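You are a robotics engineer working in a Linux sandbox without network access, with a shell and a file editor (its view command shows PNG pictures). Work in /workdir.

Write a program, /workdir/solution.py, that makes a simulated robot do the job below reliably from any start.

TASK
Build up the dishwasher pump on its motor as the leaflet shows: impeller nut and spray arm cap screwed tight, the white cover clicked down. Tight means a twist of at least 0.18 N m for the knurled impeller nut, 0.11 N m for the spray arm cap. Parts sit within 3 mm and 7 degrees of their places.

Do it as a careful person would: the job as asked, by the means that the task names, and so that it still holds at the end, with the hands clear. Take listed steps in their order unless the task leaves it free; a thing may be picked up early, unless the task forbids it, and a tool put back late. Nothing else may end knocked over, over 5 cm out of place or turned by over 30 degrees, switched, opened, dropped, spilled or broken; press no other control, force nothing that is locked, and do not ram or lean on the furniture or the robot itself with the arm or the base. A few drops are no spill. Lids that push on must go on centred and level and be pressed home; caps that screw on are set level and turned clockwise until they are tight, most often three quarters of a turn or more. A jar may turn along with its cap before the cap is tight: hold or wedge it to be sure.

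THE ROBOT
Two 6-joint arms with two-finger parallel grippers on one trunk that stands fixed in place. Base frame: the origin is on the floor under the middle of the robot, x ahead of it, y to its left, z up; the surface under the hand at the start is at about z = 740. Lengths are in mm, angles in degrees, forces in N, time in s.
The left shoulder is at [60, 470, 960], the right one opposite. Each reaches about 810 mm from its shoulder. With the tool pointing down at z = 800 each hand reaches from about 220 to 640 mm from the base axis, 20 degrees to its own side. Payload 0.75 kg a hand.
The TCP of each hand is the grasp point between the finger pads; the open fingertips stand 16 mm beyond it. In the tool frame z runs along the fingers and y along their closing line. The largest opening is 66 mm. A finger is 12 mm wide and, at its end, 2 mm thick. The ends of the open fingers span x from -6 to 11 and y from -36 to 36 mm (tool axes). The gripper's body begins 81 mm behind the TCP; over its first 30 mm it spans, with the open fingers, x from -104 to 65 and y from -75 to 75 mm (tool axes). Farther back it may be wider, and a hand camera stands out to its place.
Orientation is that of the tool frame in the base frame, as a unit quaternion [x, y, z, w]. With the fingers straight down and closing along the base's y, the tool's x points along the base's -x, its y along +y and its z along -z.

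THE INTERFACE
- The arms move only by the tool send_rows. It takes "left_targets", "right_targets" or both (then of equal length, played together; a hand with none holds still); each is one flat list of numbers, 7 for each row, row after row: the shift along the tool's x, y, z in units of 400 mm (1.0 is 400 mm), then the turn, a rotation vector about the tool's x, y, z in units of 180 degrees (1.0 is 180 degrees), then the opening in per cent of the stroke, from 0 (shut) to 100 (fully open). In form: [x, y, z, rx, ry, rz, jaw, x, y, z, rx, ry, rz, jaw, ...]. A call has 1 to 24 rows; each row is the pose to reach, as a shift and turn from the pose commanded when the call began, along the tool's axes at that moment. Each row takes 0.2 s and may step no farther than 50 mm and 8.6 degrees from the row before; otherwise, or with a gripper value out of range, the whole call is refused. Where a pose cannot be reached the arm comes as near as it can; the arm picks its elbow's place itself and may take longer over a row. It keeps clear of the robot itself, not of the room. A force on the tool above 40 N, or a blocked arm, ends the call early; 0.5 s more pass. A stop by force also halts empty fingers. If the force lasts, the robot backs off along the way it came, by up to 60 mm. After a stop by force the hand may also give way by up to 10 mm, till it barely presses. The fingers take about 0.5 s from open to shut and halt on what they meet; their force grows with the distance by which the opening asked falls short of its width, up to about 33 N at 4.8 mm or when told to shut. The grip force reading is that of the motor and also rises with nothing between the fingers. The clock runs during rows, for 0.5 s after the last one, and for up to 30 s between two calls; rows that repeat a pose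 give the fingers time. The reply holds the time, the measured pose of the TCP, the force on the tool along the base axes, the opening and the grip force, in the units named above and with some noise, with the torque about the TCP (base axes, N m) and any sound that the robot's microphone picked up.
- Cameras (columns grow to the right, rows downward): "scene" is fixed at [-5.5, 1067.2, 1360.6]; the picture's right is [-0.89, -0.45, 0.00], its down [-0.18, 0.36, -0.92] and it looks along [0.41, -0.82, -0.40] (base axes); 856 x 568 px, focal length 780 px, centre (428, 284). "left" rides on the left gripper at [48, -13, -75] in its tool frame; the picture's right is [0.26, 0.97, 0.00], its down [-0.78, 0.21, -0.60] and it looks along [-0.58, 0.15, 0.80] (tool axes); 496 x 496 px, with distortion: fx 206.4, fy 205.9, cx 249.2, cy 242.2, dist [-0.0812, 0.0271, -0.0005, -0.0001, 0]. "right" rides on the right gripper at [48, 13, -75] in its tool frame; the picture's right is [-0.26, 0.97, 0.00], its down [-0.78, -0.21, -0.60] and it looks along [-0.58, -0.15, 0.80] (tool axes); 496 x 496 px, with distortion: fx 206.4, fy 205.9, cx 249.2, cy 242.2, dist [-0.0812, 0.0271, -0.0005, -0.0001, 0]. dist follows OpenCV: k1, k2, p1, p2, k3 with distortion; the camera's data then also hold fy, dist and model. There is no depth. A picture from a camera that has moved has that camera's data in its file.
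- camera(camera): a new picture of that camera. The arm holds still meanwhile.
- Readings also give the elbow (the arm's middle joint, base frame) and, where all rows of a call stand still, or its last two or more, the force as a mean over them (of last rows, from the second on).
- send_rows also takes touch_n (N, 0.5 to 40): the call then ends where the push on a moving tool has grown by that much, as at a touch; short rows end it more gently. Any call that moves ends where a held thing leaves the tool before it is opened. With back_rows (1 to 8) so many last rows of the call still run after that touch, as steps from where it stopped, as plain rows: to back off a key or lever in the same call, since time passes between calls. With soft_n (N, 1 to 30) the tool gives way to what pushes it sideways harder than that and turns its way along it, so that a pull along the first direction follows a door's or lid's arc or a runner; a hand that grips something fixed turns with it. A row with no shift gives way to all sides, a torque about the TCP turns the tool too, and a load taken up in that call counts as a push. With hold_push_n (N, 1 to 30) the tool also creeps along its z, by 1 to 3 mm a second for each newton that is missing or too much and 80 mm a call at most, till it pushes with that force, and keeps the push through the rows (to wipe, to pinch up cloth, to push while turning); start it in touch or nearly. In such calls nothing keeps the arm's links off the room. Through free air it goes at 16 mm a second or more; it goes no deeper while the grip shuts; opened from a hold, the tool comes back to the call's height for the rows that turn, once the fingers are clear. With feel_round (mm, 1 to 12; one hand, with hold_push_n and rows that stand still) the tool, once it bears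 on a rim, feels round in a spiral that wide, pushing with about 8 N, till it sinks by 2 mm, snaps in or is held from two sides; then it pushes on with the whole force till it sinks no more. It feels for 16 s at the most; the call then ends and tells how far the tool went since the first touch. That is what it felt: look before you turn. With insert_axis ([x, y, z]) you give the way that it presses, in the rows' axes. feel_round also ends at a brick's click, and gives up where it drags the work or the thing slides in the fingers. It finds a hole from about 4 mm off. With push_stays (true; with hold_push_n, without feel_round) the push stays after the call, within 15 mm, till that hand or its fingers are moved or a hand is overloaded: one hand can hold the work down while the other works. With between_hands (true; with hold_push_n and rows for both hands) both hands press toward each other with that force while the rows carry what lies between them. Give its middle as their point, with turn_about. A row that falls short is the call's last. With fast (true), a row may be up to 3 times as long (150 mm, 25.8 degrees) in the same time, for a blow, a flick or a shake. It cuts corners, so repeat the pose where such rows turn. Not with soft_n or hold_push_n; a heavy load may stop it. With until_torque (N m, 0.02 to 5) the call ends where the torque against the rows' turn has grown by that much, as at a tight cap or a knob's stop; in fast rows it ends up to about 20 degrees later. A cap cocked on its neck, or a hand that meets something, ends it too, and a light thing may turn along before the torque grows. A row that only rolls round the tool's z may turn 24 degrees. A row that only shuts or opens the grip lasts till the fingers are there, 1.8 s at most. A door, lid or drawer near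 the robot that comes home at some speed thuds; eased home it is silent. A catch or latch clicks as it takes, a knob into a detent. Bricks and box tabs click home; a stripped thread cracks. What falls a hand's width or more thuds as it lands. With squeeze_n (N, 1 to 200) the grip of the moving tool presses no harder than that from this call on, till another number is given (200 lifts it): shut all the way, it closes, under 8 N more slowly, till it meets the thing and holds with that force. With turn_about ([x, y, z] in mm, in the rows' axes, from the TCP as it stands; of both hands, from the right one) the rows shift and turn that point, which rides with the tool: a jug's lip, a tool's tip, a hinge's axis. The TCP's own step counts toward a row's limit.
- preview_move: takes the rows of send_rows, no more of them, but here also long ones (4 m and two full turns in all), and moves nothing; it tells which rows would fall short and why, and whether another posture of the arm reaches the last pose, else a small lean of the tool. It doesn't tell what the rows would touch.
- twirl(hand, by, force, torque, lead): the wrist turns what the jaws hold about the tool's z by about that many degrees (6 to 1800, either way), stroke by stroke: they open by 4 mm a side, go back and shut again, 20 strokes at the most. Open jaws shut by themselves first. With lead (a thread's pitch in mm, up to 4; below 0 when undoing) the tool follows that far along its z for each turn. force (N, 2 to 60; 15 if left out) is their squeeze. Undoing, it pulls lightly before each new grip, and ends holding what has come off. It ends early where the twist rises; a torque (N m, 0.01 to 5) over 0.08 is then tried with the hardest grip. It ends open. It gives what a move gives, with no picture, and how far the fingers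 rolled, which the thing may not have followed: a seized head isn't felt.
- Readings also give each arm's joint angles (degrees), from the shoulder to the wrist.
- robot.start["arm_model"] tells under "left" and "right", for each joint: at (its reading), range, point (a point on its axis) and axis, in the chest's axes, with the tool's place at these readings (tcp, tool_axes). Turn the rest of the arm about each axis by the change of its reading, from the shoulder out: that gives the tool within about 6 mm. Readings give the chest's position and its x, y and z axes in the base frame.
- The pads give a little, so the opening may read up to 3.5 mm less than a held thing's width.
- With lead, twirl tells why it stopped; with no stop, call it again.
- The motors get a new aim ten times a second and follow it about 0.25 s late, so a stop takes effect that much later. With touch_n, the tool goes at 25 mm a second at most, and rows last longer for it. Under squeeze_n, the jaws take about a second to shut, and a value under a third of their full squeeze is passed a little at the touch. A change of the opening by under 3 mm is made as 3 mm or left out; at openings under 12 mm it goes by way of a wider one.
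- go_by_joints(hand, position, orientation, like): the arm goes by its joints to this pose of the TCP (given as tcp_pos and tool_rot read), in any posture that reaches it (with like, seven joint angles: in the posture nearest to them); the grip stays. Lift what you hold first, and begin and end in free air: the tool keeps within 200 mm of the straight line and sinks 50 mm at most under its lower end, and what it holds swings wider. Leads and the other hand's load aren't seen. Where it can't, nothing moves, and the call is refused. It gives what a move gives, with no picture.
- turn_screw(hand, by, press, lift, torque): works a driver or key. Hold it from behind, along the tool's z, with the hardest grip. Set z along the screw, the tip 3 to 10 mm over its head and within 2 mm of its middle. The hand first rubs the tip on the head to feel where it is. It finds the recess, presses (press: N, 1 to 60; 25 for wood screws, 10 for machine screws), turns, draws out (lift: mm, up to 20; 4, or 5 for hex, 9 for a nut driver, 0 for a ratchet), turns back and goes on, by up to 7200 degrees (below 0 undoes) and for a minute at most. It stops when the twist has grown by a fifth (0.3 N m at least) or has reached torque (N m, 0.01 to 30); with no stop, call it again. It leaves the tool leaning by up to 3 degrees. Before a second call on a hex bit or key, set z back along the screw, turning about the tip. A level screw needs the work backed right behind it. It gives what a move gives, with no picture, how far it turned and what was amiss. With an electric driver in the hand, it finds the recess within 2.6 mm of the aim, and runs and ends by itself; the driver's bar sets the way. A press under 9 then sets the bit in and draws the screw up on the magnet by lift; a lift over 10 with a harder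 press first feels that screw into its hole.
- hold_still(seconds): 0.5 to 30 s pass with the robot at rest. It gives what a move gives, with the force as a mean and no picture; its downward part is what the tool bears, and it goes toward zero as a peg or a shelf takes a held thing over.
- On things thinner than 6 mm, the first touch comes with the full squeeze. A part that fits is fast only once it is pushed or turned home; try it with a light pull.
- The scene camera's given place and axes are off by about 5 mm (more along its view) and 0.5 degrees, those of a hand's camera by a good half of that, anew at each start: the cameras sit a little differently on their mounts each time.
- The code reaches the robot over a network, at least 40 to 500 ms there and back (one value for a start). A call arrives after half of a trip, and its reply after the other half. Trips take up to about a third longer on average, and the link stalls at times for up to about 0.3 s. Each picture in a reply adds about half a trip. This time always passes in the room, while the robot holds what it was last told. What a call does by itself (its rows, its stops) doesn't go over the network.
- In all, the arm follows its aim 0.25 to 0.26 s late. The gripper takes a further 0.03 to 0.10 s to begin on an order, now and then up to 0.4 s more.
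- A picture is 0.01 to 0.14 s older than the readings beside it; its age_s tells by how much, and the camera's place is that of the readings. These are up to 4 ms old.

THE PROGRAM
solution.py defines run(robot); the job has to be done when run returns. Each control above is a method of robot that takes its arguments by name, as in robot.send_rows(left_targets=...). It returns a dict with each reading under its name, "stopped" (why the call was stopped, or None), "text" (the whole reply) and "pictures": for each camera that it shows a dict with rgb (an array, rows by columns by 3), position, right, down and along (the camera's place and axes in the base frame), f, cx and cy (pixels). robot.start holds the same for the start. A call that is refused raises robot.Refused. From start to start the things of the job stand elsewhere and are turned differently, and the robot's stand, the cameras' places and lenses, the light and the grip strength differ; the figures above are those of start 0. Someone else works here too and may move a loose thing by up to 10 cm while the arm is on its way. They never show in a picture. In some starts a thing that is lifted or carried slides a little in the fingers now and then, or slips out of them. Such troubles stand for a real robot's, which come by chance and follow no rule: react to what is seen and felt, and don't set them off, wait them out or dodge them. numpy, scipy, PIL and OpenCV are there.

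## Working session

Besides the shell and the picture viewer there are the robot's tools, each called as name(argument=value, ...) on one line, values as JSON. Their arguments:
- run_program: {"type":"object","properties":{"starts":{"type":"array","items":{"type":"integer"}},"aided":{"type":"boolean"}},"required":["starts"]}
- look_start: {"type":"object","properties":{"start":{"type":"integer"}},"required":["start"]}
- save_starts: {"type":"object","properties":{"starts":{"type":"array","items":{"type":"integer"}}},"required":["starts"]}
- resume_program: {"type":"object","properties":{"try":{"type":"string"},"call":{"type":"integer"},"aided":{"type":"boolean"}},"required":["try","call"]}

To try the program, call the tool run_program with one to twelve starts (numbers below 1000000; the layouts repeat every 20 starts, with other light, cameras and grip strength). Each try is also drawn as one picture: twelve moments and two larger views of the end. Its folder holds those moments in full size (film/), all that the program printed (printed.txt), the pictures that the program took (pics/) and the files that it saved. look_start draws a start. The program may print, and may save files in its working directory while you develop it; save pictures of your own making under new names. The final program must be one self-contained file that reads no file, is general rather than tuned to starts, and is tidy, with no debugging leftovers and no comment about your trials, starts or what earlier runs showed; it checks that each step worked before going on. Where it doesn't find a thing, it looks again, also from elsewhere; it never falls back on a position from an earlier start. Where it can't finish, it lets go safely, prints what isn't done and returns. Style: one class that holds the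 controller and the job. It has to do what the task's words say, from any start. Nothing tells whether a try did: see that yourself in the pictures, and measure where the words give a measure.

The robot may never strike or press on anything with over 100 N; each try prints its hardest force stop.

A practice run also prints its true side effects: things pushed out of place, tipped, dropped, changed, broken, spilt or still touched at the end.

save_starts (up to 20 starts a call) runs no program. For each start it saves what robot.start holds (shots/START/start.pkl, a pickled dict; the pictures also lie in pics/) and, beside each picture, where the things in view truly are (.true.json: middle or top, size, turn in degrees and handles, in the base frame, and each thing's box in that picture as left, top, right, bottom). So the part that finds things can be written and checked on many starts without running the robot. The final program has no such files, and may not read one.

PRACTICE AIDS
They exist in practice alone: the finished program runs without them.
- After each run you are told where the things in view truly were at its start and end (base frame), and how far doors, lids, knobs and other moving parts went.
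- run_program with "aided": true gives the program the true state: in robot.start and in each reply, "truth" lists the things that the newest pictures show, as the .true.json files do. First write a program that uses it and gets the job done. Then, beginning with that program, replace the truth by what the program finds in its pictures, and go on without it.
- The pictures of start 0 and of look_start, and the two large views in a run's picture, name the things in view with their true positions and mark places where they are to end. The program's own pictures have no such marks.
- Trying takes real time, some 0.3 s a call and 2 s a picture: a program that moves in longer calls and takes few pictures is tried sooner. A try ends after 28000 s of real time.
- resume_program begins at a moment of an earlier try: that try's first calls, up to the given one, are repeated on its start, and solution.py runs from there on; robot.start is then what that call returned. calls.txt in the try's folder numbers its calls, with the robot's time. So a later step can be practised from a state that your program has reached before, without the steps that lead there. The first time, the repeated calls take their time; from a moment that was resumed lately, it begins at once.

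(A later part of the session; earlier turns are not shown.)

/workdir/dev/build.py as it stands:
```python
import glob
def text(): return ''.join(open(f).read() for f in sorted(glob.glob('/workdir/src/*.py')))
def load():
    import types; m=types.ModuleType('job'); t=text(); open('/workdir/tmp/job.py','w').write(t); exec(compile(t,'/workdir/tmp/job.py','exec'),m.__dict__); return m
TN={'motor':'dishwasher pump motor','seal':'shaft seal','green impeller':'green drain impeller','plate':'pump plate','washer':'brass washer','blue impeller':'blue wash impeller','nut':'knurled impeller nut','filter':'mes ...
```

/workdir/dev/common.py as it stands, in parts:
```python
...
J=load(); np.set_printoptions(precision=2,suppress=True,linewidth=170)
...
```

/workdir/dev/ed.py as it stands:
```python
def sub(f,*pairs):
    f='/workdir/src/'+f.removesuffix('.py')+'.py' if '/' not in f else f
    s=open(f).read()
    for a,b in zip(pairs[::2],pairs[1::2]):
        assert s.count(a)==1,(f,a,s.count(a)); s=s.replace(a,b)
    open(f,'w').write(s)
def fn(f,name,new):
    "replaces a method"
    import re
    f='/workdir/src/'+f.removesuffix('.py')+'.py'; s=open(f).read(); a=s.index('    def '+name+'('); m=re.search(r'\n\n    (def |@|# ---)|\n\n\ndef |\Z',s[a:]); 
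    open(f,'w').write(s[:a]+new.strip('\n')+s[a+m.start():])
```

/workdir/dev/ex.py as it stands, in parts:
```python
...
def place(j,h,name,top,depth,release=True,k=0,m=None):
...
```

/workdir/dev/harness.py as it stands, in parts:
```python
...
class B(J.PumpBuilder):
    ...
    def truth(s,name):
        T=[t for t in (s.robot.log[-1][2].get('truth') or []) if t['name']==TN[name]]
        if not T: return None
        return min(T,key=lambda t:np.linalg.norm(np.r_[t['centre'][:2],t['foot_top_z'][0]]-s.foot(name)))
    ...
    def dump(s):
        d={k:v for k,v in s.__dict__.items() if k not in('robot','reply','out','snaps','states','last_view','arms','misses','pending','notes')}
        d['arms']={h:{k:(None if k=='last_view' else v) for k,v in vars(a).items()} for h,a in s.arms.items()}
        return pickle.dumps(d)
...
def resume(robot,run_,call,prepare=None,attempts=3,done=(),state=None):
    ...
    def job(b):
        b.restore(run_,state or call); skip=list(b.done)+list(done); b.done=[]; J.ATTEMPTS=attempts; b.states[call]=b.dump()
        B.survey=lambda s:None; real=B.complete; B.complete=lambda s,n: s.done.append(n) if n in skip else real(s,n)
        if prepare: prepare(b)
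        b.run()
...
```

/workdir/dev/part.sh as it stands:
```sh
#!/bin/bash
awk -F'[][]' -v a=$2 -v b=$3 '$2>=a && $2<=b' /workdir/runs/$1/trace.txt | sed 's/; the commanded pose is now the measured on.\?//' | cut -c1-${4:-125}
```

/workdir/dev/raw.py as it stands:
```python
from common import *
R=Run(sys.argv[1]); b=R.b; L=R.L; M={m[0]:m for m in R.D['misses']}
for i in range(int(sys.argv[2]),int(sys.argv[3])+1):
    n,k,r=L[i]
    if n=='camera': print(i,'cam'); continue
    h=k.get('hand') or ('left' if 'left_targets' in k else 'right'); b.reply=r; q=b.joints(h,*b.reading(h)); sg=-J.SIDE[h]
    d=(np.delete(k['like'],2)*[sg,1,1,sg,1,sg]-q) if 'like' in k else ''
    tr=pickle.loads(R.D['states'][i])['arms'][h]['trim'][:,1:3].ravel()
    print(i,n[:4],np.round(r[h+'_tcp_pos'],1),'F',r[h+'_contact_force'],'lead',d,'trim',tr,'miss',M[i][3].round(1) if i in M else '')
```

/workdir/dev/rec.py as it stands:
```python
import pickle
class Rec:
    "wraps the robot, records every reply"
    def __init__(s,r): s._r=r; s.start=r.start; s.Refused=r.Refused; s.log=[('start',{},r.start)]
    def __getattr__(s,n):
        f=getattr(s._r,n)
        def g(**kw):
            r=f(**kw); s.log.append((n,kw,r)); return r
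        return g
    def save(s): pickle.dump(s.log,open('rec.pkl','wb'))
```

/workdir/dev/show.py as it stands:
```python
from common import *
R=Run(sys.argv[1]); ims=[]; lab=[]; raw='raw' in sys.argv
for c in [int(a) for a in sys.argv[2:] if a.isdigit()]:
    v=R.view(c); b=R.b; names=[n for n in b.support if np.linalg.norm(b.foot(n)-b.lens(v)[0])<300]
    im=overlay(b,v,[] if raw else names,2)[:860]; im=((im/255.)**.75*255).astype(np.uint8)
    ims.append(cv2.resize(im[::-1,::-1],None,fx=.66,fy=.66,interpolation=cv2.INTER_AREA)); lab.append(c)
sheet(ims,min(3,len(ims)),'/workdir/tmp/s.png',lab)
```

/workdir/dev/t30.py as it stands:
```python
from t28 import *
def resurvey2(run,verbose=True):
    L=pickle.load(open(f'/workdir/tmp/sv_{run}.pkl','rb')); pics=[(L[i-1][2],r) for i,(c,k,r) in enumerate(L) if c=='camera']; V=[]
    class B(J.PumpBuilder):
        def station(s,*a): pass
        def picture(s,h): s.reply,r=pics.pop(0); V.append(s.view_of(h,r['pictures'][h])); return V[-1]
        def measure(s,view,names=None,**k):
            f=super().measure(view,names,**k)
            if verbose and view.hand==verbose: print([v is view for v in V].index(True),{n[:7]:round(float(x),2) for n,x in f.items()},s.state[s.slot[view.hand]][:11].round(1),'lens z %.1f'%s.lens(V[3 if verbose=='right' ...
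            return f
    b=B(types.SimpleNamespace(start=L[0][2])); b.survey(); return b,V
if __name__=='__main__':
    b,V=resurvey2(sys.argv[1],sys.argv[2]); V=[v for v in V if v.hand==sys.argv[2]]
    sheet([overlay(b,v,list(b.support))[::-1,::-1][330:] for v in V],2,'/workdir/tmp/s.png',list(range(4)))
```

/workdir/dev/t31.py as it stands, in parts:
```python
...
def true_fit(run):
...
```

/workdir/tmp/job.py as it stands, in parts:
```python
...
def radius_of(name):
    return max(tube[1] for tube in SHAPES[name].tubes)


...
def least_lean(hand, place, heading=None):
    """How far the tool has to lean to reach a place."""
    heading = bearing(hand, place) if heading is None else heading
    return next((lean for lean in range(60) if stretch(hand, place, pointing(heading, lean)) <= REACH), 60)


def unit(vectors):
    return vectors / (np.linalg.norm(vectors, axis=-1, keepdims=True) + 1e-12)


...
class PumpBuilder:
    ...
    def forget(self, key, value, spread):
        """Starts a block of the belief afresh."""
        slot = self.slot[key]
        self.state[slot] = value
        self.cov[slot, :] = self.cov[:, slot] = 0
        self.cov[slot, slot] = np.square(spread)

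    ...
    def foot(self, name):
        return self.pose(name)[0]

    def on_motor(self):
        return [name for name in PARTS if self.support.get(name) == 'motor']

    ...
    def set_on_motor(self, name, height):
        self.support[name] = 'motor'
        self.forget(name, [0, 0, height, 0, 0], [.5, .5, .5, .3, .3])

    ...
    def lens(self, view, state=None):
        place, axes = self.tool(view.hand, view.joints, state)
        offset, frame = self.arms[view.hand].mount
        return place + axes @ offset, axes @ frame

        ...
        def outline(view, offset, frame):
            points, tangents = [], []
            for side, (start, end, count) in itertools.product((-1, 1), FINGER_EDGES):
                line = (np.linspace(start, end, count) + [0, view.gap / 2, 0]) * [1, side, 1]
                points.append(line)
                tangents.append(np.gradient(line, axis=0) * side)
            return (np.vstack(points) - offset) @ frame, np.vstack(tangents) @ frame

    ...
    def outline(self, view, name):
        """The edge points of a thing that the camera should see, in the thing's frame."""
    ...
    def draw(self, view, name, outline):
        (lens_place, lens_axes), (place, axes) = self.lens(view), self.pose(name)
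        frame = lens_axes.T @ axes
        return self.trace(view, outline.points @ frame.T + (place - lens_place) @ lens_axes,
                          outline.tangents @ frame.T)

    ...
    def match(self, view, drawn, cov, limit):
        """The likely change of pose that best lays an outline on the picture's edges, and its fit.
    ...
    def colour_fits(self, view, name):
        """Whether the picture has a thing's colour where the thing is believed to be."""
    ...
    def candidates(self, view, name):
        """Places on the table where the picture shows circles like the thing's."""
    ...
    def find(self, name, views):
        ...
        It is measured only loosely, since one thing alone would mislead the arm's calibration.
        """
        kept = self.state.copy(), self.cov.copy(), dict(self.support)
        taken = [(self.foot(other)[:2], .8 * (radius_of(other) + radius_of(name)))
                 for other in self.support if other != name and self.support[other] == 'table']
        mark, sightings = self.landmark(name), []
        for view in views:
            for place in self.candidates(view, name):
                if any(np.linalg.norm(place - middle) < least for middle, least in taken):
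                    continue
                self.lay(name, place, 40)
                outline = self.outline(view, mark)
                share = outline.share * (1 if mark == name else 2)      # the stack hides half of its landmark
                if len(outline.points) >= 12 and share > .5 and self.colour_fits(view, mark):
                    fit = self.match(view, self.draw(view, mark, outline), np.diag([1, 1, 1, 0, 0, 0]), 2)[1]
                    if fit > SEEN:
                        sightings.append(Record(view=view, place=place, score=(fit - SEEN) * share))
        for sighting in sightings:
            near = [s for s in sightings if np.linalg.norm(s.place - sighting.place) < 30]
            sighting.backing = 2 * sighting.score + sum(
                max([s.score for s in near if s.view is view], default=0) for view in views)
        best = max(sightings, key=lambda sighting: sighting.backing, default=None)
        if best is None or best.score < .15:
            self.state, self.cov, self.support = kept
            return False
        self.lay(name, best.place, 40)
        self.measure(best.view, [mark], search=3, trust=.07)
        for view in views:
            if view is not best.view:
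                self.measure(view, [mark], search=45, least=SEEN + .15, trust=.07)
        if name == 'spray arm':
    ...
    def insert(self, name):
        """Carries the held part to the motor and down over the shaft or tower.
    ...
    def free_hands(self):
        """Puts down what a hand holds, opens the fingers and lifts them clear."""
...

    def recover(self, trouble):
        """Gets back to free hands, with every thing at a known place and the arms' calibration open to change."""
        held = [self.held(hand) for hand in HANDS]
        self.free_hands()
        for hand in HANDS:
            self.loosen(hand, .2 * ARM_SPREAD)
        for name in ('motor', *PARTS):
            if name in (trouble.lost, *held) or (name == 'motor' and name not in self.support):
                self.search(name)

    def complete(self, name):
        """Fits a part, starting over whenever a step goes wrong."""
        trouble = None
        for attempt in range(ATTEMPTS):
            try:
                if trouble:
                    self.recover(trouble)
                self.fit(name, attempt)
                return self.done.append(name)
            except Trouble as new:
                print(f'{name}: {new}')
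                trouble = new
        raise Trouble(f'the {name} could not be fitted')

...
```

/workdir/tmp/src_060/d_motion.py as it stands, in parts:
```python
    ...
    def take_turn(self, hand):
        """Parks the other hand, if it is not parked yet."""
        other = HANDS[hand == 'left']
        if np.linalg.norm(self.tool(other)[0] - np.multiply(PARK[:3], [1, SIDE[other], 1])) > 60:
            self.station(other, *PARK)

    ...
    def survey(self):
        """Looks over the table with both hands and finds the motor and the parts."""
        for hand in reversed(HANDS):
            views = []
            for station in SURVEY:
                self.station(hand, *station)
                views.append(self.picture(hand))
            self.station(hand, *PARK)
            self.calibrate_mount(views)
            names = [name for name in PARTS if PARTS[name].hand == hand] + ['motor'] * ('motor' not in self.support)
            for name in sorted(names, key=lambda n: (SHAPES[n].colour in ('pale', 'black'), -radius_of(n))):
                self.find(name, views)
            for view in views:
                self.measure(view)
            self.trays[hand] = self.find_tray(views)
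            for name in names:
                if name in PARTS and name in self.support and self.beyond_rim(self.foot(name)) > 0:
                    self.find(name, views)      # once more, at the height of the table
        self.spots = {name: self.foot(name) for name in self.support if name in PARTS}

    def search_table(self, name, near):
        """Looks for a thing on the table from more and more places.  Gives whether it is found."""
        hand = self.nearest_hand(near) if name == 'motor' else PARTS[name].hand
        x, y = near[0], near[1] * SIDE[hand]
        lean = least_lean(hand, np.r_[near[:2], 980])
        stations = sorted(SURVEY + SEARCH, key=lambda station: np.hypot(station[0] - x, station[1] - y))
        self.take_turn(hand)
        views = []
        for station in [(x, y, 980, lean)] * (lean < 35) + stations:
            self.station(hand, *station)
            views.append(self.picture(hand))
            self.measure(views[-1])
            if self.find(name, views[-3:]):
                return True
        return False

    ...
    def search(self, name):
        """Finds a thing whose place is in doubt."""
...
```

resume_program(try="060_start921", call=619, aided=true)

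```text
start 921: the program ran to its end; ended at 736 s after 176 calls; force stops 0; side effects: none; picture: runs/061_start921/film.png
truly, at the start (base frame, mm): dishwasher pump motor middle [593.0, 70.0, 801.0], turned -84.0 degrees; shaft seal middle [410.0, 207.0, 748.0], turned -90.0 degrees; green drain impeller middle [420.0, 287.0, 758.0], turned -90.0 degrees; pump plate middle [447.0, 389.0, 750.0], turned -70.0 degrees; brass washer middle [480.0, 207.0, 748.0], turned -90.0 degrees; blue wash impeller middle [565.0, 237.0, 754.0], turned -90.0 degrees; mesh filter middle [595.0, 387.0, 766.0], turned -90.0 degrees; red bearing ring middle [503.0, -133.0, 748.0], turned -97.0 degrees; red bearing ring middle [409.0, -240.0, 748.0], turned 59.0 degrees; spray arm middle [511.0, -321.0, 753.0], turned -7.0 degrees; knurled impeller nut middle [645.0, 237.0, 750.0], turned -90.0 degrees; pump cover middle [607.0, -186.0, 795.0], turned -97.0 degrees; spray arm cap middle [419.0, -164.0, 757.0], turned -97.0 degrees; spray arm tray middle [521.0, -236.0, 746.0], turned -97.0 degrees; wide pump tray middle [525.0, 322.0, 746.0], turned -90.0 degrees
truly, at the end (base frame, mm): dishwasher pump motor middle [390.0, 57.0, 801.0], turned -69.0 degrees; shaft seal middle [390.0, 58.0, 790.0], turned -104.0 degrees; green drain impeller middle [390.0, 57.0, 809.0], turned -115.0 degrees; pump plate middle [390.0, 58.0, 816.0], turned -109.0 degrees; brass washer middle [390.0, 57.0, 828.0], turned -110.0 degrees; blue wash impeller middle [390.0, 57.0, 842.0], turned -118.0 degrees; mesh filter middle [390.0, 58.0, 809.0], turned -133.0 degrees; red bearing ring middle [393.0, 55.0, 914.0], turned -112.0 degrees; red bearing ring middle [409.0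, -240.0, 748.0], turned 59.0 degrees; spray arm middle [511.0, -321.0, 753.0], turned -7.0 degrees; knurled impeller nut middle [390.0, 57.0, 858.0], turned -136.0 degrees; pump cover middle [390.0, 57.0, 865.0], turned -64.0 degrees; spray arm cap middle [419.0, -164.0, 757.0], turned -97.0 degrees; wide pump tray middle [525.0, 322.0, 746.0], turned -90.0 degrees; spray arm tray middle [521.0, -236.0, 746.0], turned -97.0 degrees; ginger tin middle [485.0, -685.0, 778.0], turned -95.0 degrees
636 lower ring: the fingers did not close on the lower ring
662 lower ring: the fingers did not close on the lower ring
716 lower ring: the lower ring is not on its seat
753 lower ring: the lower ring is nowhere to be seen
789 lower ring: the lower ring is nowhere to be seen
Giving up: the lower ring could not be fitted
Not done: lower ring, spray arm, upper ring, cap
calls 796 clock 735.5 cpu 21
```

```bash
cd /workdir; dev/part.sh 061_start921 600 800 140; cd dev; export OMP_NUM_THREADS=1; rm -f ../tmp/s.png; python show.py 061_start921 $(awk -F'[][]' '/ m[.0]/ && $2>680 && $2<725 {print $2}' ../runs/061_start921/trace.txt | sed -n '1p;3p;5p;8p;10p;11p')
```

```text
[620] pick lower ring 0
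[620] close_on right head 61 lean 17
[626]   104.0 -194.2 3.8 t0.0 (113 -190 4 t0) .56 m.00 g65.9 Fz2
[631]   101.2 -194.2 3.8 t0.0 (113 -190 4 t0) .50 m.00 g59.8 Fz1
[636]    shut 0.0 tool miss [0.8 0.5 0.1] F [0.5, -0.9, -0.6]
[636] TROUBLE the fingers did not close on the lower ring
[644] search lower ring
[648]   106.9 -189.1 4.0 t0.0 (108 -187 4 t0) .79 m.38 g65.6 Fz-2
[648] found 106.9 -189.1 4.0 t0.0 (108 -187 4 t0)
[648] pick lower ring 1
[648] close_on right head 61 lean 17
[652]   97.3 -186.1 2.4 t0.0 (108 -187 4 t0) .63 m.00 g65.6 Fz1
[657]   96.9 -186.3 1.6 t0.4 (108 -187 4 t0) .55 m.00 g59.5 Fz1
[662]    shut 0.0 tool miss [0.8 1.8 1.9] F [-0.3, 0.7, -0.4]
[662] TROUBLE the fingers did not close on the lower ring
[670] search lower ring
[674]   113.6 -174.8 4.0 t0.0 (115 -175 4 t0) .79 m.47 g65.6 Fz-2
[674] found 113.6 -174.8 4.0 t0.0 (115 -175 4 t0)
[674] pick lower ring 2
[674] close_on right head 80 lean 17
[679]   106.9 -176.1 3.6 t0.2 (115 -175 4 t0) .61 m.00 g65.6 Fz1
[684]   104.7 -175.3 3.3 t0.6 (115 -175 4 t0) .56 m.00 g59.5 Fz0
[688]    shut 37.8 tool miss [-0.6  0.8 -0.5] F [-0.9, -0.5, -0.1]
[691]   105.6 -169.7 34.6 t3.2 (115 -175 39 t0) .64 m.00 g37.8 Fz-2 SHIFT[ 1.6  5.4 -3.6]0.35>0.61
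[698]   1.8 -5.1 195.8 t0.4 (7 -10 202 t3) .64 m.43 g37.8 Fz-2
[700]   -1.0 0.2 184.6 t0.2 (3 -4 190 t3) .62 m.43 g37.8 Fz1 ->185
[702]   -0.9 1.0 178.6 t0.2 (3 -3 185 t3) .64 m.43 g37.8 Fz2 ->179
[704]   -0.3 0.5 173.3 t0.2 (4 -3 179 t3) .65 m.43 g37.8 Fz1 ->174
[706]   -1.3 0.8 169.2 t0.0 (3 -3 175 t3) .66 m.43 g37.8 Fz1 ->169
[708]   -0.2 2.9 165.8 t1.2 (3 -2 171 t8) .64 m.42 g38.1 Fz12 ->160 SHIFT[0.2 0.7 0.6]0.36>0.62
[713] check_seat right lower ring 133
[716]   0.0 0.0 133.0 t0.0 (3 -2 155 t38) .22 m.43 g65.9 Fz1
[716] TROUBLE the lower ring is not on its seat
[716] search lower ring
[753] TROUBLE the lower ring is nowhere to be seen
[753] search lower ring
[789] TROUBLE the lower ring is nowhere to be seen
```

View /workdir/tmp/s.png

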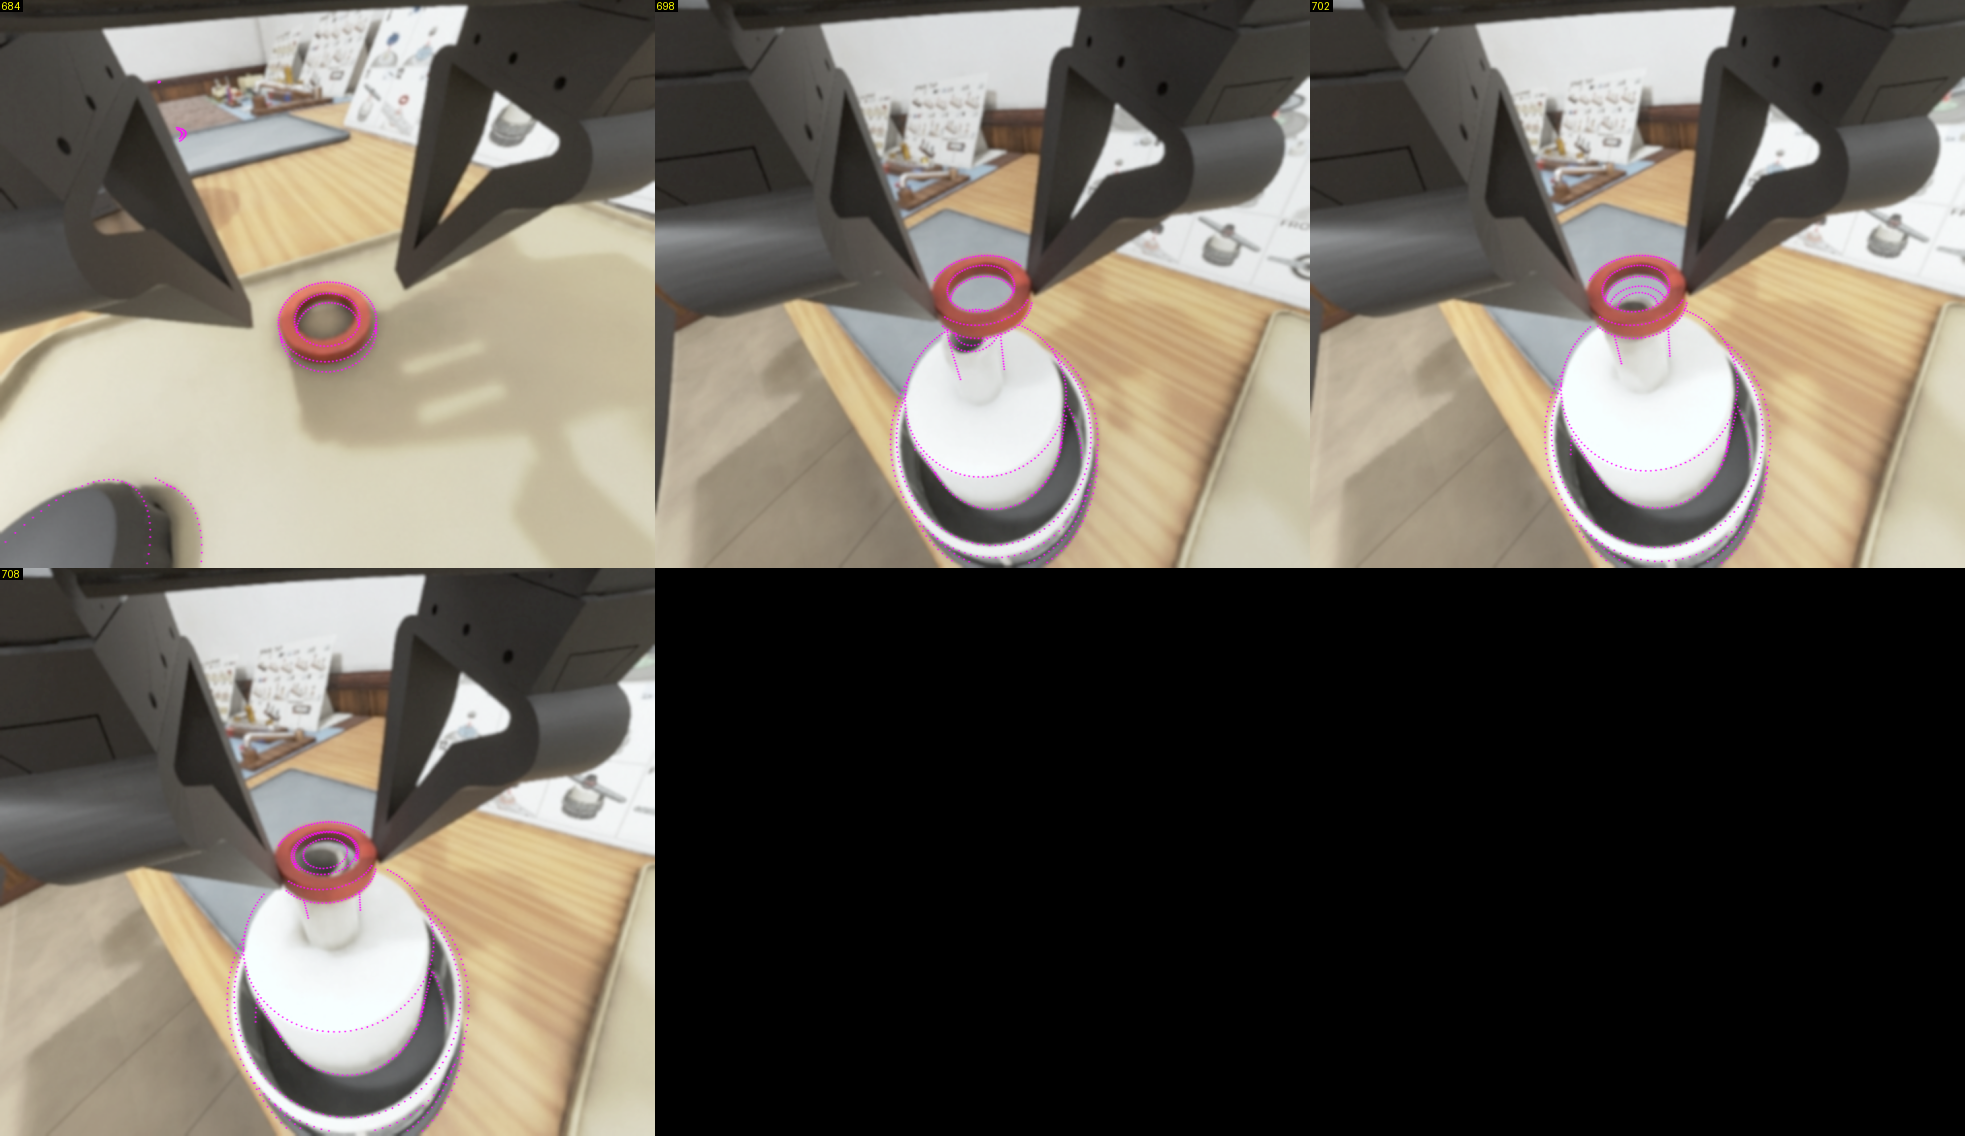

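```bash
cd /workdir/dev; python - <<'E'
from ed import *
fn('e_job','recover','''
    def recover(self, trouble):
        """Gets back to free hands, with every thing at a known place."""
        held = [self.held(hand) for hand in HANDS]
        self.free_hands()
        for name in ('motor', *PARTS):
            if name in (trouble.lost, *held) or (name == 'motor' and name not in self.support):
                self.search(name)

    def start_afresh(self):
        """Drops what was measured so far, in case that is what is wrong, and looks over the table again."""
        self.free_hands()
        for hand in HANDS:
            self.forget(hand, self.state[self.slot[hand]], ARM_SPREAD)
        self.support = {}
        for name in self.done:
            self.set_on_motor(name, PARTS[name].seat)
        self.survey()
''')
sub('e_job',"""                if trouble:
                    self.recover(trouble)
""","""                if attempt == ATTEMPTS // 2:
                    self.start_afresh()
                elif trouble:
                    self.recover(trouble)
""")
sub('d_motion',"""            names = [name for name in PARTS if PARTS[name].hand == hand] + ['motor'] * ('motor' not in self.support)
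""","""            names = [name for name in SHAPES if name not in self.support and (name == 'motor' or PARTS[name].hand == hand)]
""","""        self.spots = {name: self.foot(name) for name in self.support if name in PARTS}
""","""        self.spots.update({name: self.foot(name) for name in PARTS if self.support.get(name) == 'table'})
""","""            for station in SURVEY:
""","""            self.take_turn(hand)
            for station in SURVEY:
""")
E
grep -n "take_turn" -A4 ../src/d_motion.py | head -30; sed -i "s/B.survey=lambda s:None; real=B.complete/sv=B.survey; B.survey=lambda s:setattr(B,'survey',sv); real=B.complete/" harness.py; grep -n "sv=B" harness.py
```

```text
112:    def take_turn(self, hand):
113-        """Parks the other hand, if it is not parked yet."""
114-        other = HANDS[hand == 'left']
115-        if np.linalg.norm(self.tool(other)[0] - np.multiply(PARK[:3], [1, SIDE[other], 1])) > 60:
116-            self.station(other, *PARK)
--
140:            self.take_turn(hand)
141-            for station in SURVEY:
142-                self.station(hand, *station)
143-                views.append(self.picture(hand))
144-            self.station(hand, *PARK)
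--
163:        self.take_turn(hand)
164-        views = []
165-        for station in [(x, y, 980, lean)] * (lean < 35) + stations:
166-            self.station(hand, *station)
167-            views.append(self.picture(hand))
--
177:        self.take_turn(hand)
178-        self.travel(hand, place, pointing(bearing(hand, place), least_lean(hand, place)))
179-        view = self.picture(hand)
180-        self.check(view, 'motor', 4)
181-
96:        sv=B.survey; B.survey=lambda s:setattr(B,'survey',sv); real=B.complete; B.complete=lambda s,n: s.done.append(n) if n in skip else real(s,n)
```

```bash
cd /workdir; cat > solution.py <<'E'
import sys; sys.path.insert(0,'/workdir/dev'); import harness
def run(robot): harness.resume(robot,'060_start921',619,attempts=3)
E
```

```text
(no output)
```

resume_program(try="060_start921", call=619, aided=true)

```text
start 921: the program ran to its end; ended at 919 s after 354 calls; force stops 0; side effects: none; picture: runs/062_start921/film.png
truly, at the start (base frame, mm): dishwasher pump motor middle [593.0, 70.0, 801.0], turned -84.0 degrees; shaft seal middle [410.0, 207.0, 748.0], turned -90.0 degrees; green drain impeller middle [420.0, 287.0, 758.0], turned -90.0 degrees; pump plate middle [447.0, 389.0, 750.0], turned -70.0 degrees; brass washer middle [480.0, 207.0, 748.0], turned -90.0 degrees; blue wash impeller middle [565.0, 237.0, 754.0], turned -90.0 degrees; mesh filter middle [595.0, 387.0, 766.0], turned -90.0 degrees; red bearing ring middle [503.0, -133.0, 748.0], turned -97.0 degrees; red bearing ring middle [409.0, -240.0, 748.0], turned 59.0 degrees; spray arm middle [511.0, -321.0, 753.0], turned -7.0 degrees; knurled impeller nut middle [645.0, 237.0, 750.0], turned -90.0 degrees; pump cover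 middle [607.0, -186.0, 795.0], turned -97.0 degrees; spray arm cap middle [419.0, -164.0, 757.0], turned -97.0 degrees; spray arm tray middle [521.0, -236.0, 746.0], turned -97.0 degrees; wide pump tray middle [525.0, 322.0, 746.0], turned -90.0 degrees
truly, at the end (base frame, mm): dishwasher pump motor middle [390.0, 57.0, 801.0], turned -69.0 degrees; mesh filter middle [390.0, 57.0, 809.0], turned -134.0 degrees; red bearing ring middle [390.0, 57.0, 903.0], turned 29.0 degrees; spray arm middle [390.0, 58.0, 890.0], turned -31.0 degrees; pump cover middle [390.0, 57.0, 866.0], turned -109.0 degrees; spray arm cap middle [390.0, 57.0, 923.0], turned 150.0 degrees; wide pump tray middle [525.0, 322.0, 746.0], turned -90.0 degrees; spray arm tray middle [521.0, -236.0, 746.0], turned -97.0 degrees; ginger tin middle [485.0, -685.0, 778.0], turned -95.0 degrees; nutmeg tin middle [565.0, -685.0, 778.0], turned -84.0 degrees
635 lower ring: the fingers did not close on the lower ring
913 cap: the cover came loose
956 cap: a move was refused: it found no way there; nothing moved
964 cap: a move was refused: it found no way there; nothing moved
Giving up: the cap could not be fitted
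Not done: cap
calls 972 clock 918.9 cpu 24
```

```bash
cd /workdir; dev/part.sh 062_start921 635 720 140 | head -30; dev/part.sh 062_start921 835 980 150; python dev/raw.py 062_start921 950 972 | cut -c1-260
```

```text
[635]    shut 0.0 tool miss [-1.  -0.3 -0.1] F [-1.7, -1.3, 0.4]
[635] TROUBLE the fingers did not close on the lower ring
[643] survey
[662]   503.3 -137.5 4.3 t0.1 .38 m.42 g65.9 Fz-1
[665]   503.3 -137.5 4.3 t0.1 .48 m.38 g65.9 Fz-2
[669]   503.3 -137.5 4.3 t0.1 .00 m.00 g65.9 Fz-1
[672]   503.3 -137.5 4.3 t0.1 .00 m.00 g65.9 Fz-0
[673] pick lower ring 1
[673] close_on right head 37 lean 17
[679]   109.8 -190.8 4.5 t0.2 (110 -189 4 t0) .83 m.00 g65.6 Fz2
[684]   110.2 -190.8 4.4 t0.4 (110 -189 4 t0) .78 m.00 g59.5 Fz1
[688]    shut 38.1 tool miss [0.6 0.4 0.5] F [0.1, 0.0, 0.5]
[691]   110.6 -191.6 38.9 t1.2 (111 -190 39 t0) .69 m.00 g38.1 Fz-2
[698]   -1.6 -3.2 196.5 t0.4 (-1 -2 198 t1) .63 m.85 g38.1 Fz-2
[700]   0.6 -0.1 186.4 t0.4 (1 1 187 t1) .63 m.86 g38.1 Fz2 ->185
[702]   0.7 0.0 176.8 t0.3 (1 1 178 t1) .64 m.86 g38.1 Fz2 ->179
[704]   0.7 -0.1 174.5 t0.1 (0 1 175 t1) .63 m.86 g38.1 Fz-1 ->174
[706]   0.6 0.1 172.4 t0.3 (0 1 173 t1) .63 m.87 g38.1 Fz3 ->169
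[708]   1.0 -0.7 165.4 t0.2 (1 0 166 t1) .63 m.86 g38.1 Fz1 ->167
[710]   0.1 -0.4 157.0 t0.2 (0 1 158 t1) .56 m.86 g38.1 Fz0 ->160
[713]   0.8 -0.2 136.6 t0.1 (0 1 138 t1) .62 m.87 g38.1 Fz3 ->137
[718] check_seat right lower ring 133
[837]    shut 38.1 tool miss [ 0.5  0.5 -0.1] F [-0.2, -0.4, -0.7]
[840]   26.4 -221.4 37.7 t0.2 (29 -220 38 t0) .73 m.00 g38.1 Fz-3
[847]   0.2 -1.1 195.4 t0.3 (0 -1 196 t0) .63 m.81 g38.1 Fz-2
[849]   0.6 -0.1 185.2 t0.1 (0 0 186 t0) .65 m.79 g38.1 Fz1 ->186
[851]   0.2 0.1 179.7 t0.1 (0 0 180 t0) .65 m.77 g38.1 Fz1 ->180
[853]   0.7 -0.0 175.4 t0.2 (0 0 176 t0) .56 m.78 g38.1 Fz1 ->175
[855]   0.3 -0.3 173.6 t0.1 (0 0 175 t0) .61 m.79 g38.1 Fz-1 ->174
[860] check_seat right cap 173.5
[863]   -0.2 -0.4 173.1 t0.0 (0 0 173 t0) .67 m.81 g65.9 Fz-2
[863] screw cap
[873]   -0.1 -0.2 172.8 t0.1 (0 0 173 t0) .67 m.74 g65.9 Fz-1
[879]   -0.1 -0.5 171.3 t0.4 (0 0 173 t0) .62 m.74 g57.0 Fz-2
[885]    shut 38.7 tool miss [-0.1  0.4 -0.7] F [-1.9, 2.4, 0.4]
[887]    stroke 287 T [-0.13, -0.06, 0.01] F [-3.1, 3.5, -0.5] [ -0.7   0.2 183.6] gap 38.7 yaw -4.0
[891]   0.3 -0.5 170.9 t0.2 (0 0 171 t0) .65 m.73 g57.6 Fz-0
[898]    shut 39.7 tool miss [-0.2  0.5  3.9] F [0.0, 1.2, -0.6]
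[900]    stroke 287 T [0.1, 0.1, 0.01] F [3.2, -2.3, 3.8] [  0.4   0.3 187.5] gap 39.7 yaw 70.0
[904]   0.3 -0.6 169.8 t0.5 (0 0 170 t0) .66 m.73 g57.6 Fz-1
[907]    shut 38.7 tool miss [-0.1 -0.9 -0.4] F [-1.5, 1.6, 1.0]
[909]   STOP  ['heard: pop']
[909]    stroke 287 T [-0.09, -0.14, 0.05] F [-1.1, 3.2, 0.8] [  0.8   0.  183.6] gap 38.7 yaw 150.0
[913] TROUBLE the cover came loose
[913] survey
[938]   774.8 -29.0 0.0 t0.0 0.02 m.46 g65.6 Fz-1
[941]   774.8 -29.0 0.0 t0.0 .00 m.45 g65.6 Fz-1
[945]   774.8 -29.0 0.0 t0.0 .00 m.00 g65.6 Fz-2
[948]   774.8 -29.0 0.0 t0.0 .00 m.00 g65.6 Fz0
[949] pick cap 1
[949] close_on right head -10 lean 60
[956] TROUBLE a move was refused: it found no way there; nothing moved
[958] pick cap 2
[958] close_on right head 98 lean 60
[964] TROUBLE a move was refused: it found no way there; nothing moved
950 go_b [ 376.4 -352.3  987.9] F [-2.8, -1.4, -1.2] lead [ 0.42  0.2  -0.91 -0.52 -0.64  0.37] trim [-0.18 -0.27  0.27  0.19] miss 
951 go_b [ 454.1 -287.5  980.3] F [-2.3, -2.0, -0.8] lead [ 0.24  0.07 -0.92 -0.58 -0.36  0.23] trim [-0.18 -0.22  0.18  0.19] miss 
952 go_b [ 530.8 -224.9  971.1] F [-3.2, -2.8, 0.0] lead [ 0.31  0.06 -1.23 -0.81  0.26  0.59] trim [-0.18 -0.19  0.14  0.19] miss 
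953 go_b [ 610.  -159.   962.8] F [-4.1, -3.3, -0.4] lead [ 0.24 -0.07 -1.39 -0.38  0.47  0.13] trim [-0.18 -0.22  0.19  0.19] miss 
954 go_b [ 662.6 -107.8  954.4] F [-5.7, -5.0, -0.6] lead [ 0.17 -1.    0.27 -0.73 -0.66  0.6 ] trim [-0.18 -0.28  0.23  0.19] miss 
955 go_b [660.1 -92.6 946.5] F [-5.8, -4.1, -0.4] lead [ 0.14 -0.9   0.07 -1.09 -0.44  0.83] trim [-0.18 -0.18 -0.02  0.19] miss [-126.2    2.7   -1.2]
956 go_b [667.4 -90.2 888.8] F [-0.6, -0.5, 1.5] lead [-0.18 -0.05 -1.02 -0.15 -0.12 -0.34] trim [-0.18 -0.18 -0.22  0.19] miss 
957 go_b [663.2 -92.6 917.4] F [6.0, 5.1, 0.6] lead [ 0.15 -2.82 -0.78  0.29  0.68 -0.47] trim [-0.18 -0.17  0.03  0.19] miss 
958 go_b [659.9 -93.5 952.6] F [7.6, 5.7, -0.1] lead [ 0.16 -2.33 -1.75  0.41  0.66 -0.79] trim [ 0.04 -0.17  0.03  0.09] miss [-8.7  0.7  4.9]
959 go_b [691.3 -82.4 948.6] F [7.3, 5.4, -0.4] lead [-0.23 -3.21 -0.13  1.14 -0.33 -1.17] trim [ 0.29 -0.27  0.03  0.09] miss 
960 go_b [709.5 -75.5 962. ] F [-7.1, -2.0, -0.4] lead [-0.15 -0.49 -0.88  0.56  0.04 -0.44] trim [ 0.04 -0.27  0.03  0.03] miss 
961 go_b [ 675.5 -101.5  966.3] F [-0.6, -0.5, -0.2] lead [-0.14 -0.52 -0.77  0.62  0.34 -0.3 ] trim [ 0.04 -0.22  0.    0.03] miss 
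962 go_b [ 611.2 -143.3  963.6] F [7.9, 2.7, -1.5] lead [-0.14 -2.7  -0.71  0.68  0.76  0.17] trim [ 0.04 -0.15 -0.02  0.03] miss [-200.3   -1.3   -2.1]
963 go_b [ 617.5 -138.9  922.3] F [-6.0, -2.3, 0.6] lead [ 0.15 -0.57 -0.28  0.53 -0.44 -0.43] trim [ 0.2  -0.15 -0.02 -0.07] miss 
964 go_b [ 619.1 -138.5  876.9] F [1.4, -0.7, 1.2] lead [ 0.07  1.15 -2.87  0.35  0.7   1.15] trim [ 0.2  -0.05 -0.06 -0.07] miss 
965 go_b [ 617.4 -140.2  918.5] F [2.8, 1.2, -1.2] lead [ 0.05 -3.48  0.03  0.24  0.   -0.13] trim [ 0.2  -0.05  0.19 -0.17] miss 
966 go_b [ 611.  -143.2  966.7] F [7.1, 3.0, 0.2] lead [-0.19 -2.91 -0.15  0.65  0.36  0.4 ] trim [-0.05  0.05  0.19 -0.17] miss [-7.9 -0.3  1.1]
967 go_b [ 293.4  428.1 1001.3] F [-1.9, 0.2, -1.2] lead [-0.1   0.4  -0.98  0.37  0.46 -0.13] trim [-0.16 -0.15  0.2   0.05] miss [ 0.4 -0.3  0.1]
968 go_b [ 538.3 -212.4  973.7] F [4.4, 1.1, 0.5] lead [-0.22 -2.61  0.34  0.39 -0.28 -0.18] trim [ 0.06  0.05  0.19 -0.19] miss 
969 go_b [ 460.8 -280.4  982.5] F [5.2, 0.7, -0.4] lead [-0.08 -2.23  0.3  -0.17 -0.5   0.61] trim [-0.05  0.05  0.19 -0.1 ] miss 
970 go_b [ 382.7 -347.2  991.7] F [2.6, -0.2, 1.4] lead [ 0.03 -1.8   0.41 -0.39 -0.47  0.3 ] trim [-0.18  0.05  0.19 -0.04] miss 
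971 go_b [ 303.3 -413.3  998.3] F [3.1, 1.3, 1.0] lead [-0.04 -1.46  0.32 -0.32  0.13  0.14] trim [-0.25  0.05  0.19  0.03] miss [ 0.2 -0.1  0.6]Traceback (most recent call last):
  File "/workdir/dev/raw.py", line 4, in <module>
    n,k,r=L[i]
          ~^^^
IndexError: list index out of range
```

```bash
cd /workdir/dev; export OMP_NUM_THREADS=1; cat > t34.py <<'E'
"all sightings in the survey pictures, true and false"
from t31 import *
import multiprocessing as mp
def one(run):
    b,V,F=true_fit(run); out=[]; truth={n:b.foot(n) for n in b.support}; keep=b.state.copy(),b.cov.copy(),dict(b.support)
    for n in J.SHAPES:
        if n=='upper ring': continue
        for h in (J.HANDS if n=='motor' else [J.PARTS[n].hand]):
            for i,v in enumerate(V[h]):
                b.state,b.cov,b.support=keep[0].copy(),keep[1].copy(),dict(keep[2])
                if n=='lower ring': del b.support['upper ring']
                for p in b.candidates(v,n):
                    b.lay(n,p,40); o=b.outline(v,n)
                    if len(o.points)>=12 and o.share>.5 and b.colour_fits(v,n):
                        fit=b.match(v,b.draw(v,n,o),np.diag([1,1,1,0,0,0]),2)[1]
                        if fit>.28:
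                            d={m:np.hypot(*(truth[m][:2]-p)) for m in truth}; m=min(d,key=lambda m:d[m]-.8*J.radius_of(m)); 
                            kind='true' if d[m]<6 and J.TN_(m)==J.TN_(n) else 'on '+m if d[m]<.8*(J.radius_of(m)+J.radius_of(n)) else 'false'
                            out.append((run,n,h,i,p,fit,o.share,kind,np.linalg.norm(b.foot(n)-b.lens(v)[0]),J.least_lean(h,b.foot(n)+50*J.UP)))
    return out
J.TN_=lambda n:TN[n]
if __name__=='__main__':
    runs=[os.path.basename(f)[3:-4] for f in sorted(glob.glob('/workdir/tmp/sv_*.pkl'))]
    with mp.Pool(2) as p: R=sum(p.map(one,runs,1),[])
    pickle.dump(R,open('/workdir/tmp/sight.pkl','wb'))
E
time python t34.py; python - <<'E'
import pickle,numpy as np
np.set_printoptions(precision=2,suppress=True,linewidth=170)
R=pickle.load(open('/workdir/tmp/sight.pkl','rb'))
for n in dict.fromkeys(r[1] for r in R):
    T=[r for r in R if r[1]==n and r[7]=='true']; best={}
    for r in T:
        k=(r[0],tuple(np.round(r[4]/40))) if n=='lower ring' else r[0]; best[k]=max(best.get(k,0),(r[5]-.28)*r[6])
    F=sorted([r for r in R if r[1]==n and r[7]=='false' and (r[5]-.28)*r[6]>.12],key=lambda r:-(r[5]-.28)*r[6])
    print(n,'true best',np.percentile(list(best.values()),[0,10,50]),'max x',max(r[4][0] for r in T),'lean',max(r[9] for r in T),'| false',len(F))
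    for r in F[:5]: print('     ',r[0],r[2][0],r[3],r[4].round(),'score %.2f d %.0f lean %d'%((r[5]-.28)*r[6],r[8],r[9]))
E
```

```text
motor true best [0.21 0.31 0.37] max x 612.7 lean 60 | false 0
seal true best [0.25 0.26 0.34] max x 419.75 lean 0 | false 2
      057_start98 l 2 [604. 552.] score 0.24 d 365 lean 0
      057_start91 l 2 [602. 551.] score 0.22 d 369 lean 0
green impeller true best [0.27 0.32 0.35] max x 431.2 lean 0 | false 0
plate true best [0.36 0.39 0.46] max x 455.25 lean 0 | false 0
washer true best [0.39 0.41 0.45] max x 489.4 lean 0 | false 1
      060_start904 l 1 [ 771. -171.] score 0.15 d 541 lean 60
blue impeller true best [0.28 0.31 0.37] max x 575.0 lean 6 | false 0
nut true best [0.41 0.43 0.45] max x 655.0 lean 26 | false 0
filter true best [0.21 0.32 0.38] max x 628.45 lean 0 | false 0
cover true best [0.31 0.33 0.4 ] max x 610.05 lean 18 | false 0
spray arm true best [0.37 0.39 0.41] max x 531.55 lean 0 | false 0
cap true best [0.34 0.42 0.48] max x 419.15 lean 0 | false 17
      054_start81 r 1 [767. -20.] score 0.21 d 429 lean 60
      060_start921 r 1 [768. -20.] score 0.20 d 440 lean 60
      054_start79 r 0 [727.   2.] score 0.19 d 516 lean 60
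      052_start62 r 0 [655. -21.] score 0.18 d 456 lean 54
      040_start0 r 1 [ 759. -135.] score 0.18 d 408 lean 60
lower ring true best [0.12 0.32 0.44] max x 503.85 lean 0 | false 0
real	3m9.188s
user	5m55.776s
sys	0m5.984s
```

```bash
cd /workdir/dev; export OMP_NUM_THREADS=1; python - <<'E'
from ed import *
fn('e_job','start_afresh','''
    def start_afresh(self):
        """Drops what was measured so far, in case that is what is wrong, and looks over the table again."""
        self.free_hands()
        for hand in HANDS:
            self.forget(hand, self.state[self.slot[hand]], ARM_SPREAD)
        self.support = dict.fromkeys(self.on_motor(), 'motor')
        for name in self.on_motor():
            self.set_on_motor(name, PARTS[name].seat if name in self.done else self.foot(name)[2] - TABLE)
        self.survey()
''')
sub('e_job',"""                elif trouble:
                    self.recover(trouble)
""","""                if trouble:
                    self.recover(trouble)
""")
sub('c_vision',"""                if any(np.linalg.norm(place - middle) < least for middle, least in taken):
                    continue
""","""                if any(np.linalg.norm(place - middle) < least for middle, least in taken) or not within_reach(name, place):
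                    continue
""","best.score < .15","best.score < .2")
sub('a_head',"""def unit(vectors):""",'''def within_reach(name, place):
    """Whether a thing could be gripped at this place on the table."""
    hands = [PARTS[name].hand] if name in PARTS else HANDS
    return any(least_lean(hand, np.r_[place, TABLE + 60]) <= 45 for hand in hands)


def unit(vectors):''')
E
python - <<'E'
from common import *
for y in (0,60,120,200,300,470):
    print(y,[ (x,J.least_lean('left',np.array([x,y,800.]))) for x in range(560,800,30)])
import pickle
R=pickle.load(open('/workdir/tmp/sight.pkl','rb'))
print([(r[0],r[1],r[4].round(),round((r[5]-.28)*r[6],2)) for r in R if r[7]=='false' and (r[5]-.28)*r[6]>.12 and J.within_reach(r[1],r[4])])
print(sorted({(min(J.least_lean(h,np.r_[r[4],800]) for h in J.HANDS),r[0]) for r in R if r[1]=='motor' and r[7]=='true'})[-6:])
E
```

```text
0 [(560, 30), (590, 38), (620, 46), (650, 58), (680, 60), (710, 60), (740, 60), (770, 60)]
60 [(560, 18), (590, 25), (620, 33), (650, 41), (680, 52), (710, 60), (740, 60), (770, 60)]
120 [(560, 7), (590, 14), (620, 22), (650, 30), (680, 39), (710, 50), (740, 60), (770, 60)]
200 [(560, 0), (590, 3), (620, 11), (650, 18), (680, 27), (710, 36), (740, 47), (770, 60)]
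300 [(560, 0), (590, 0), (620, 0), (650, 8), (680, 17), (710, 25), (740, 35), (770, 46)]
470 [(560, 0), (590, 0), (620, 0), (650, 1), (680, 10), (710, 19), (740, 28), (770, 38)]
[('053_start68', 'cap', array([669., -72.]), np.float64(0.13)), ('057_start91', 'seal', array([602., 551.]), np.float64(0.22)), ('057_start98', 'seal', array([604., 552.]), np.float64(0.24))]
[(24, '047_start1'), (24, '054_start81'), (24, '060_start921'), (31, '040_start0'), (32, '040_start0'), (32, '057_start80')]
```

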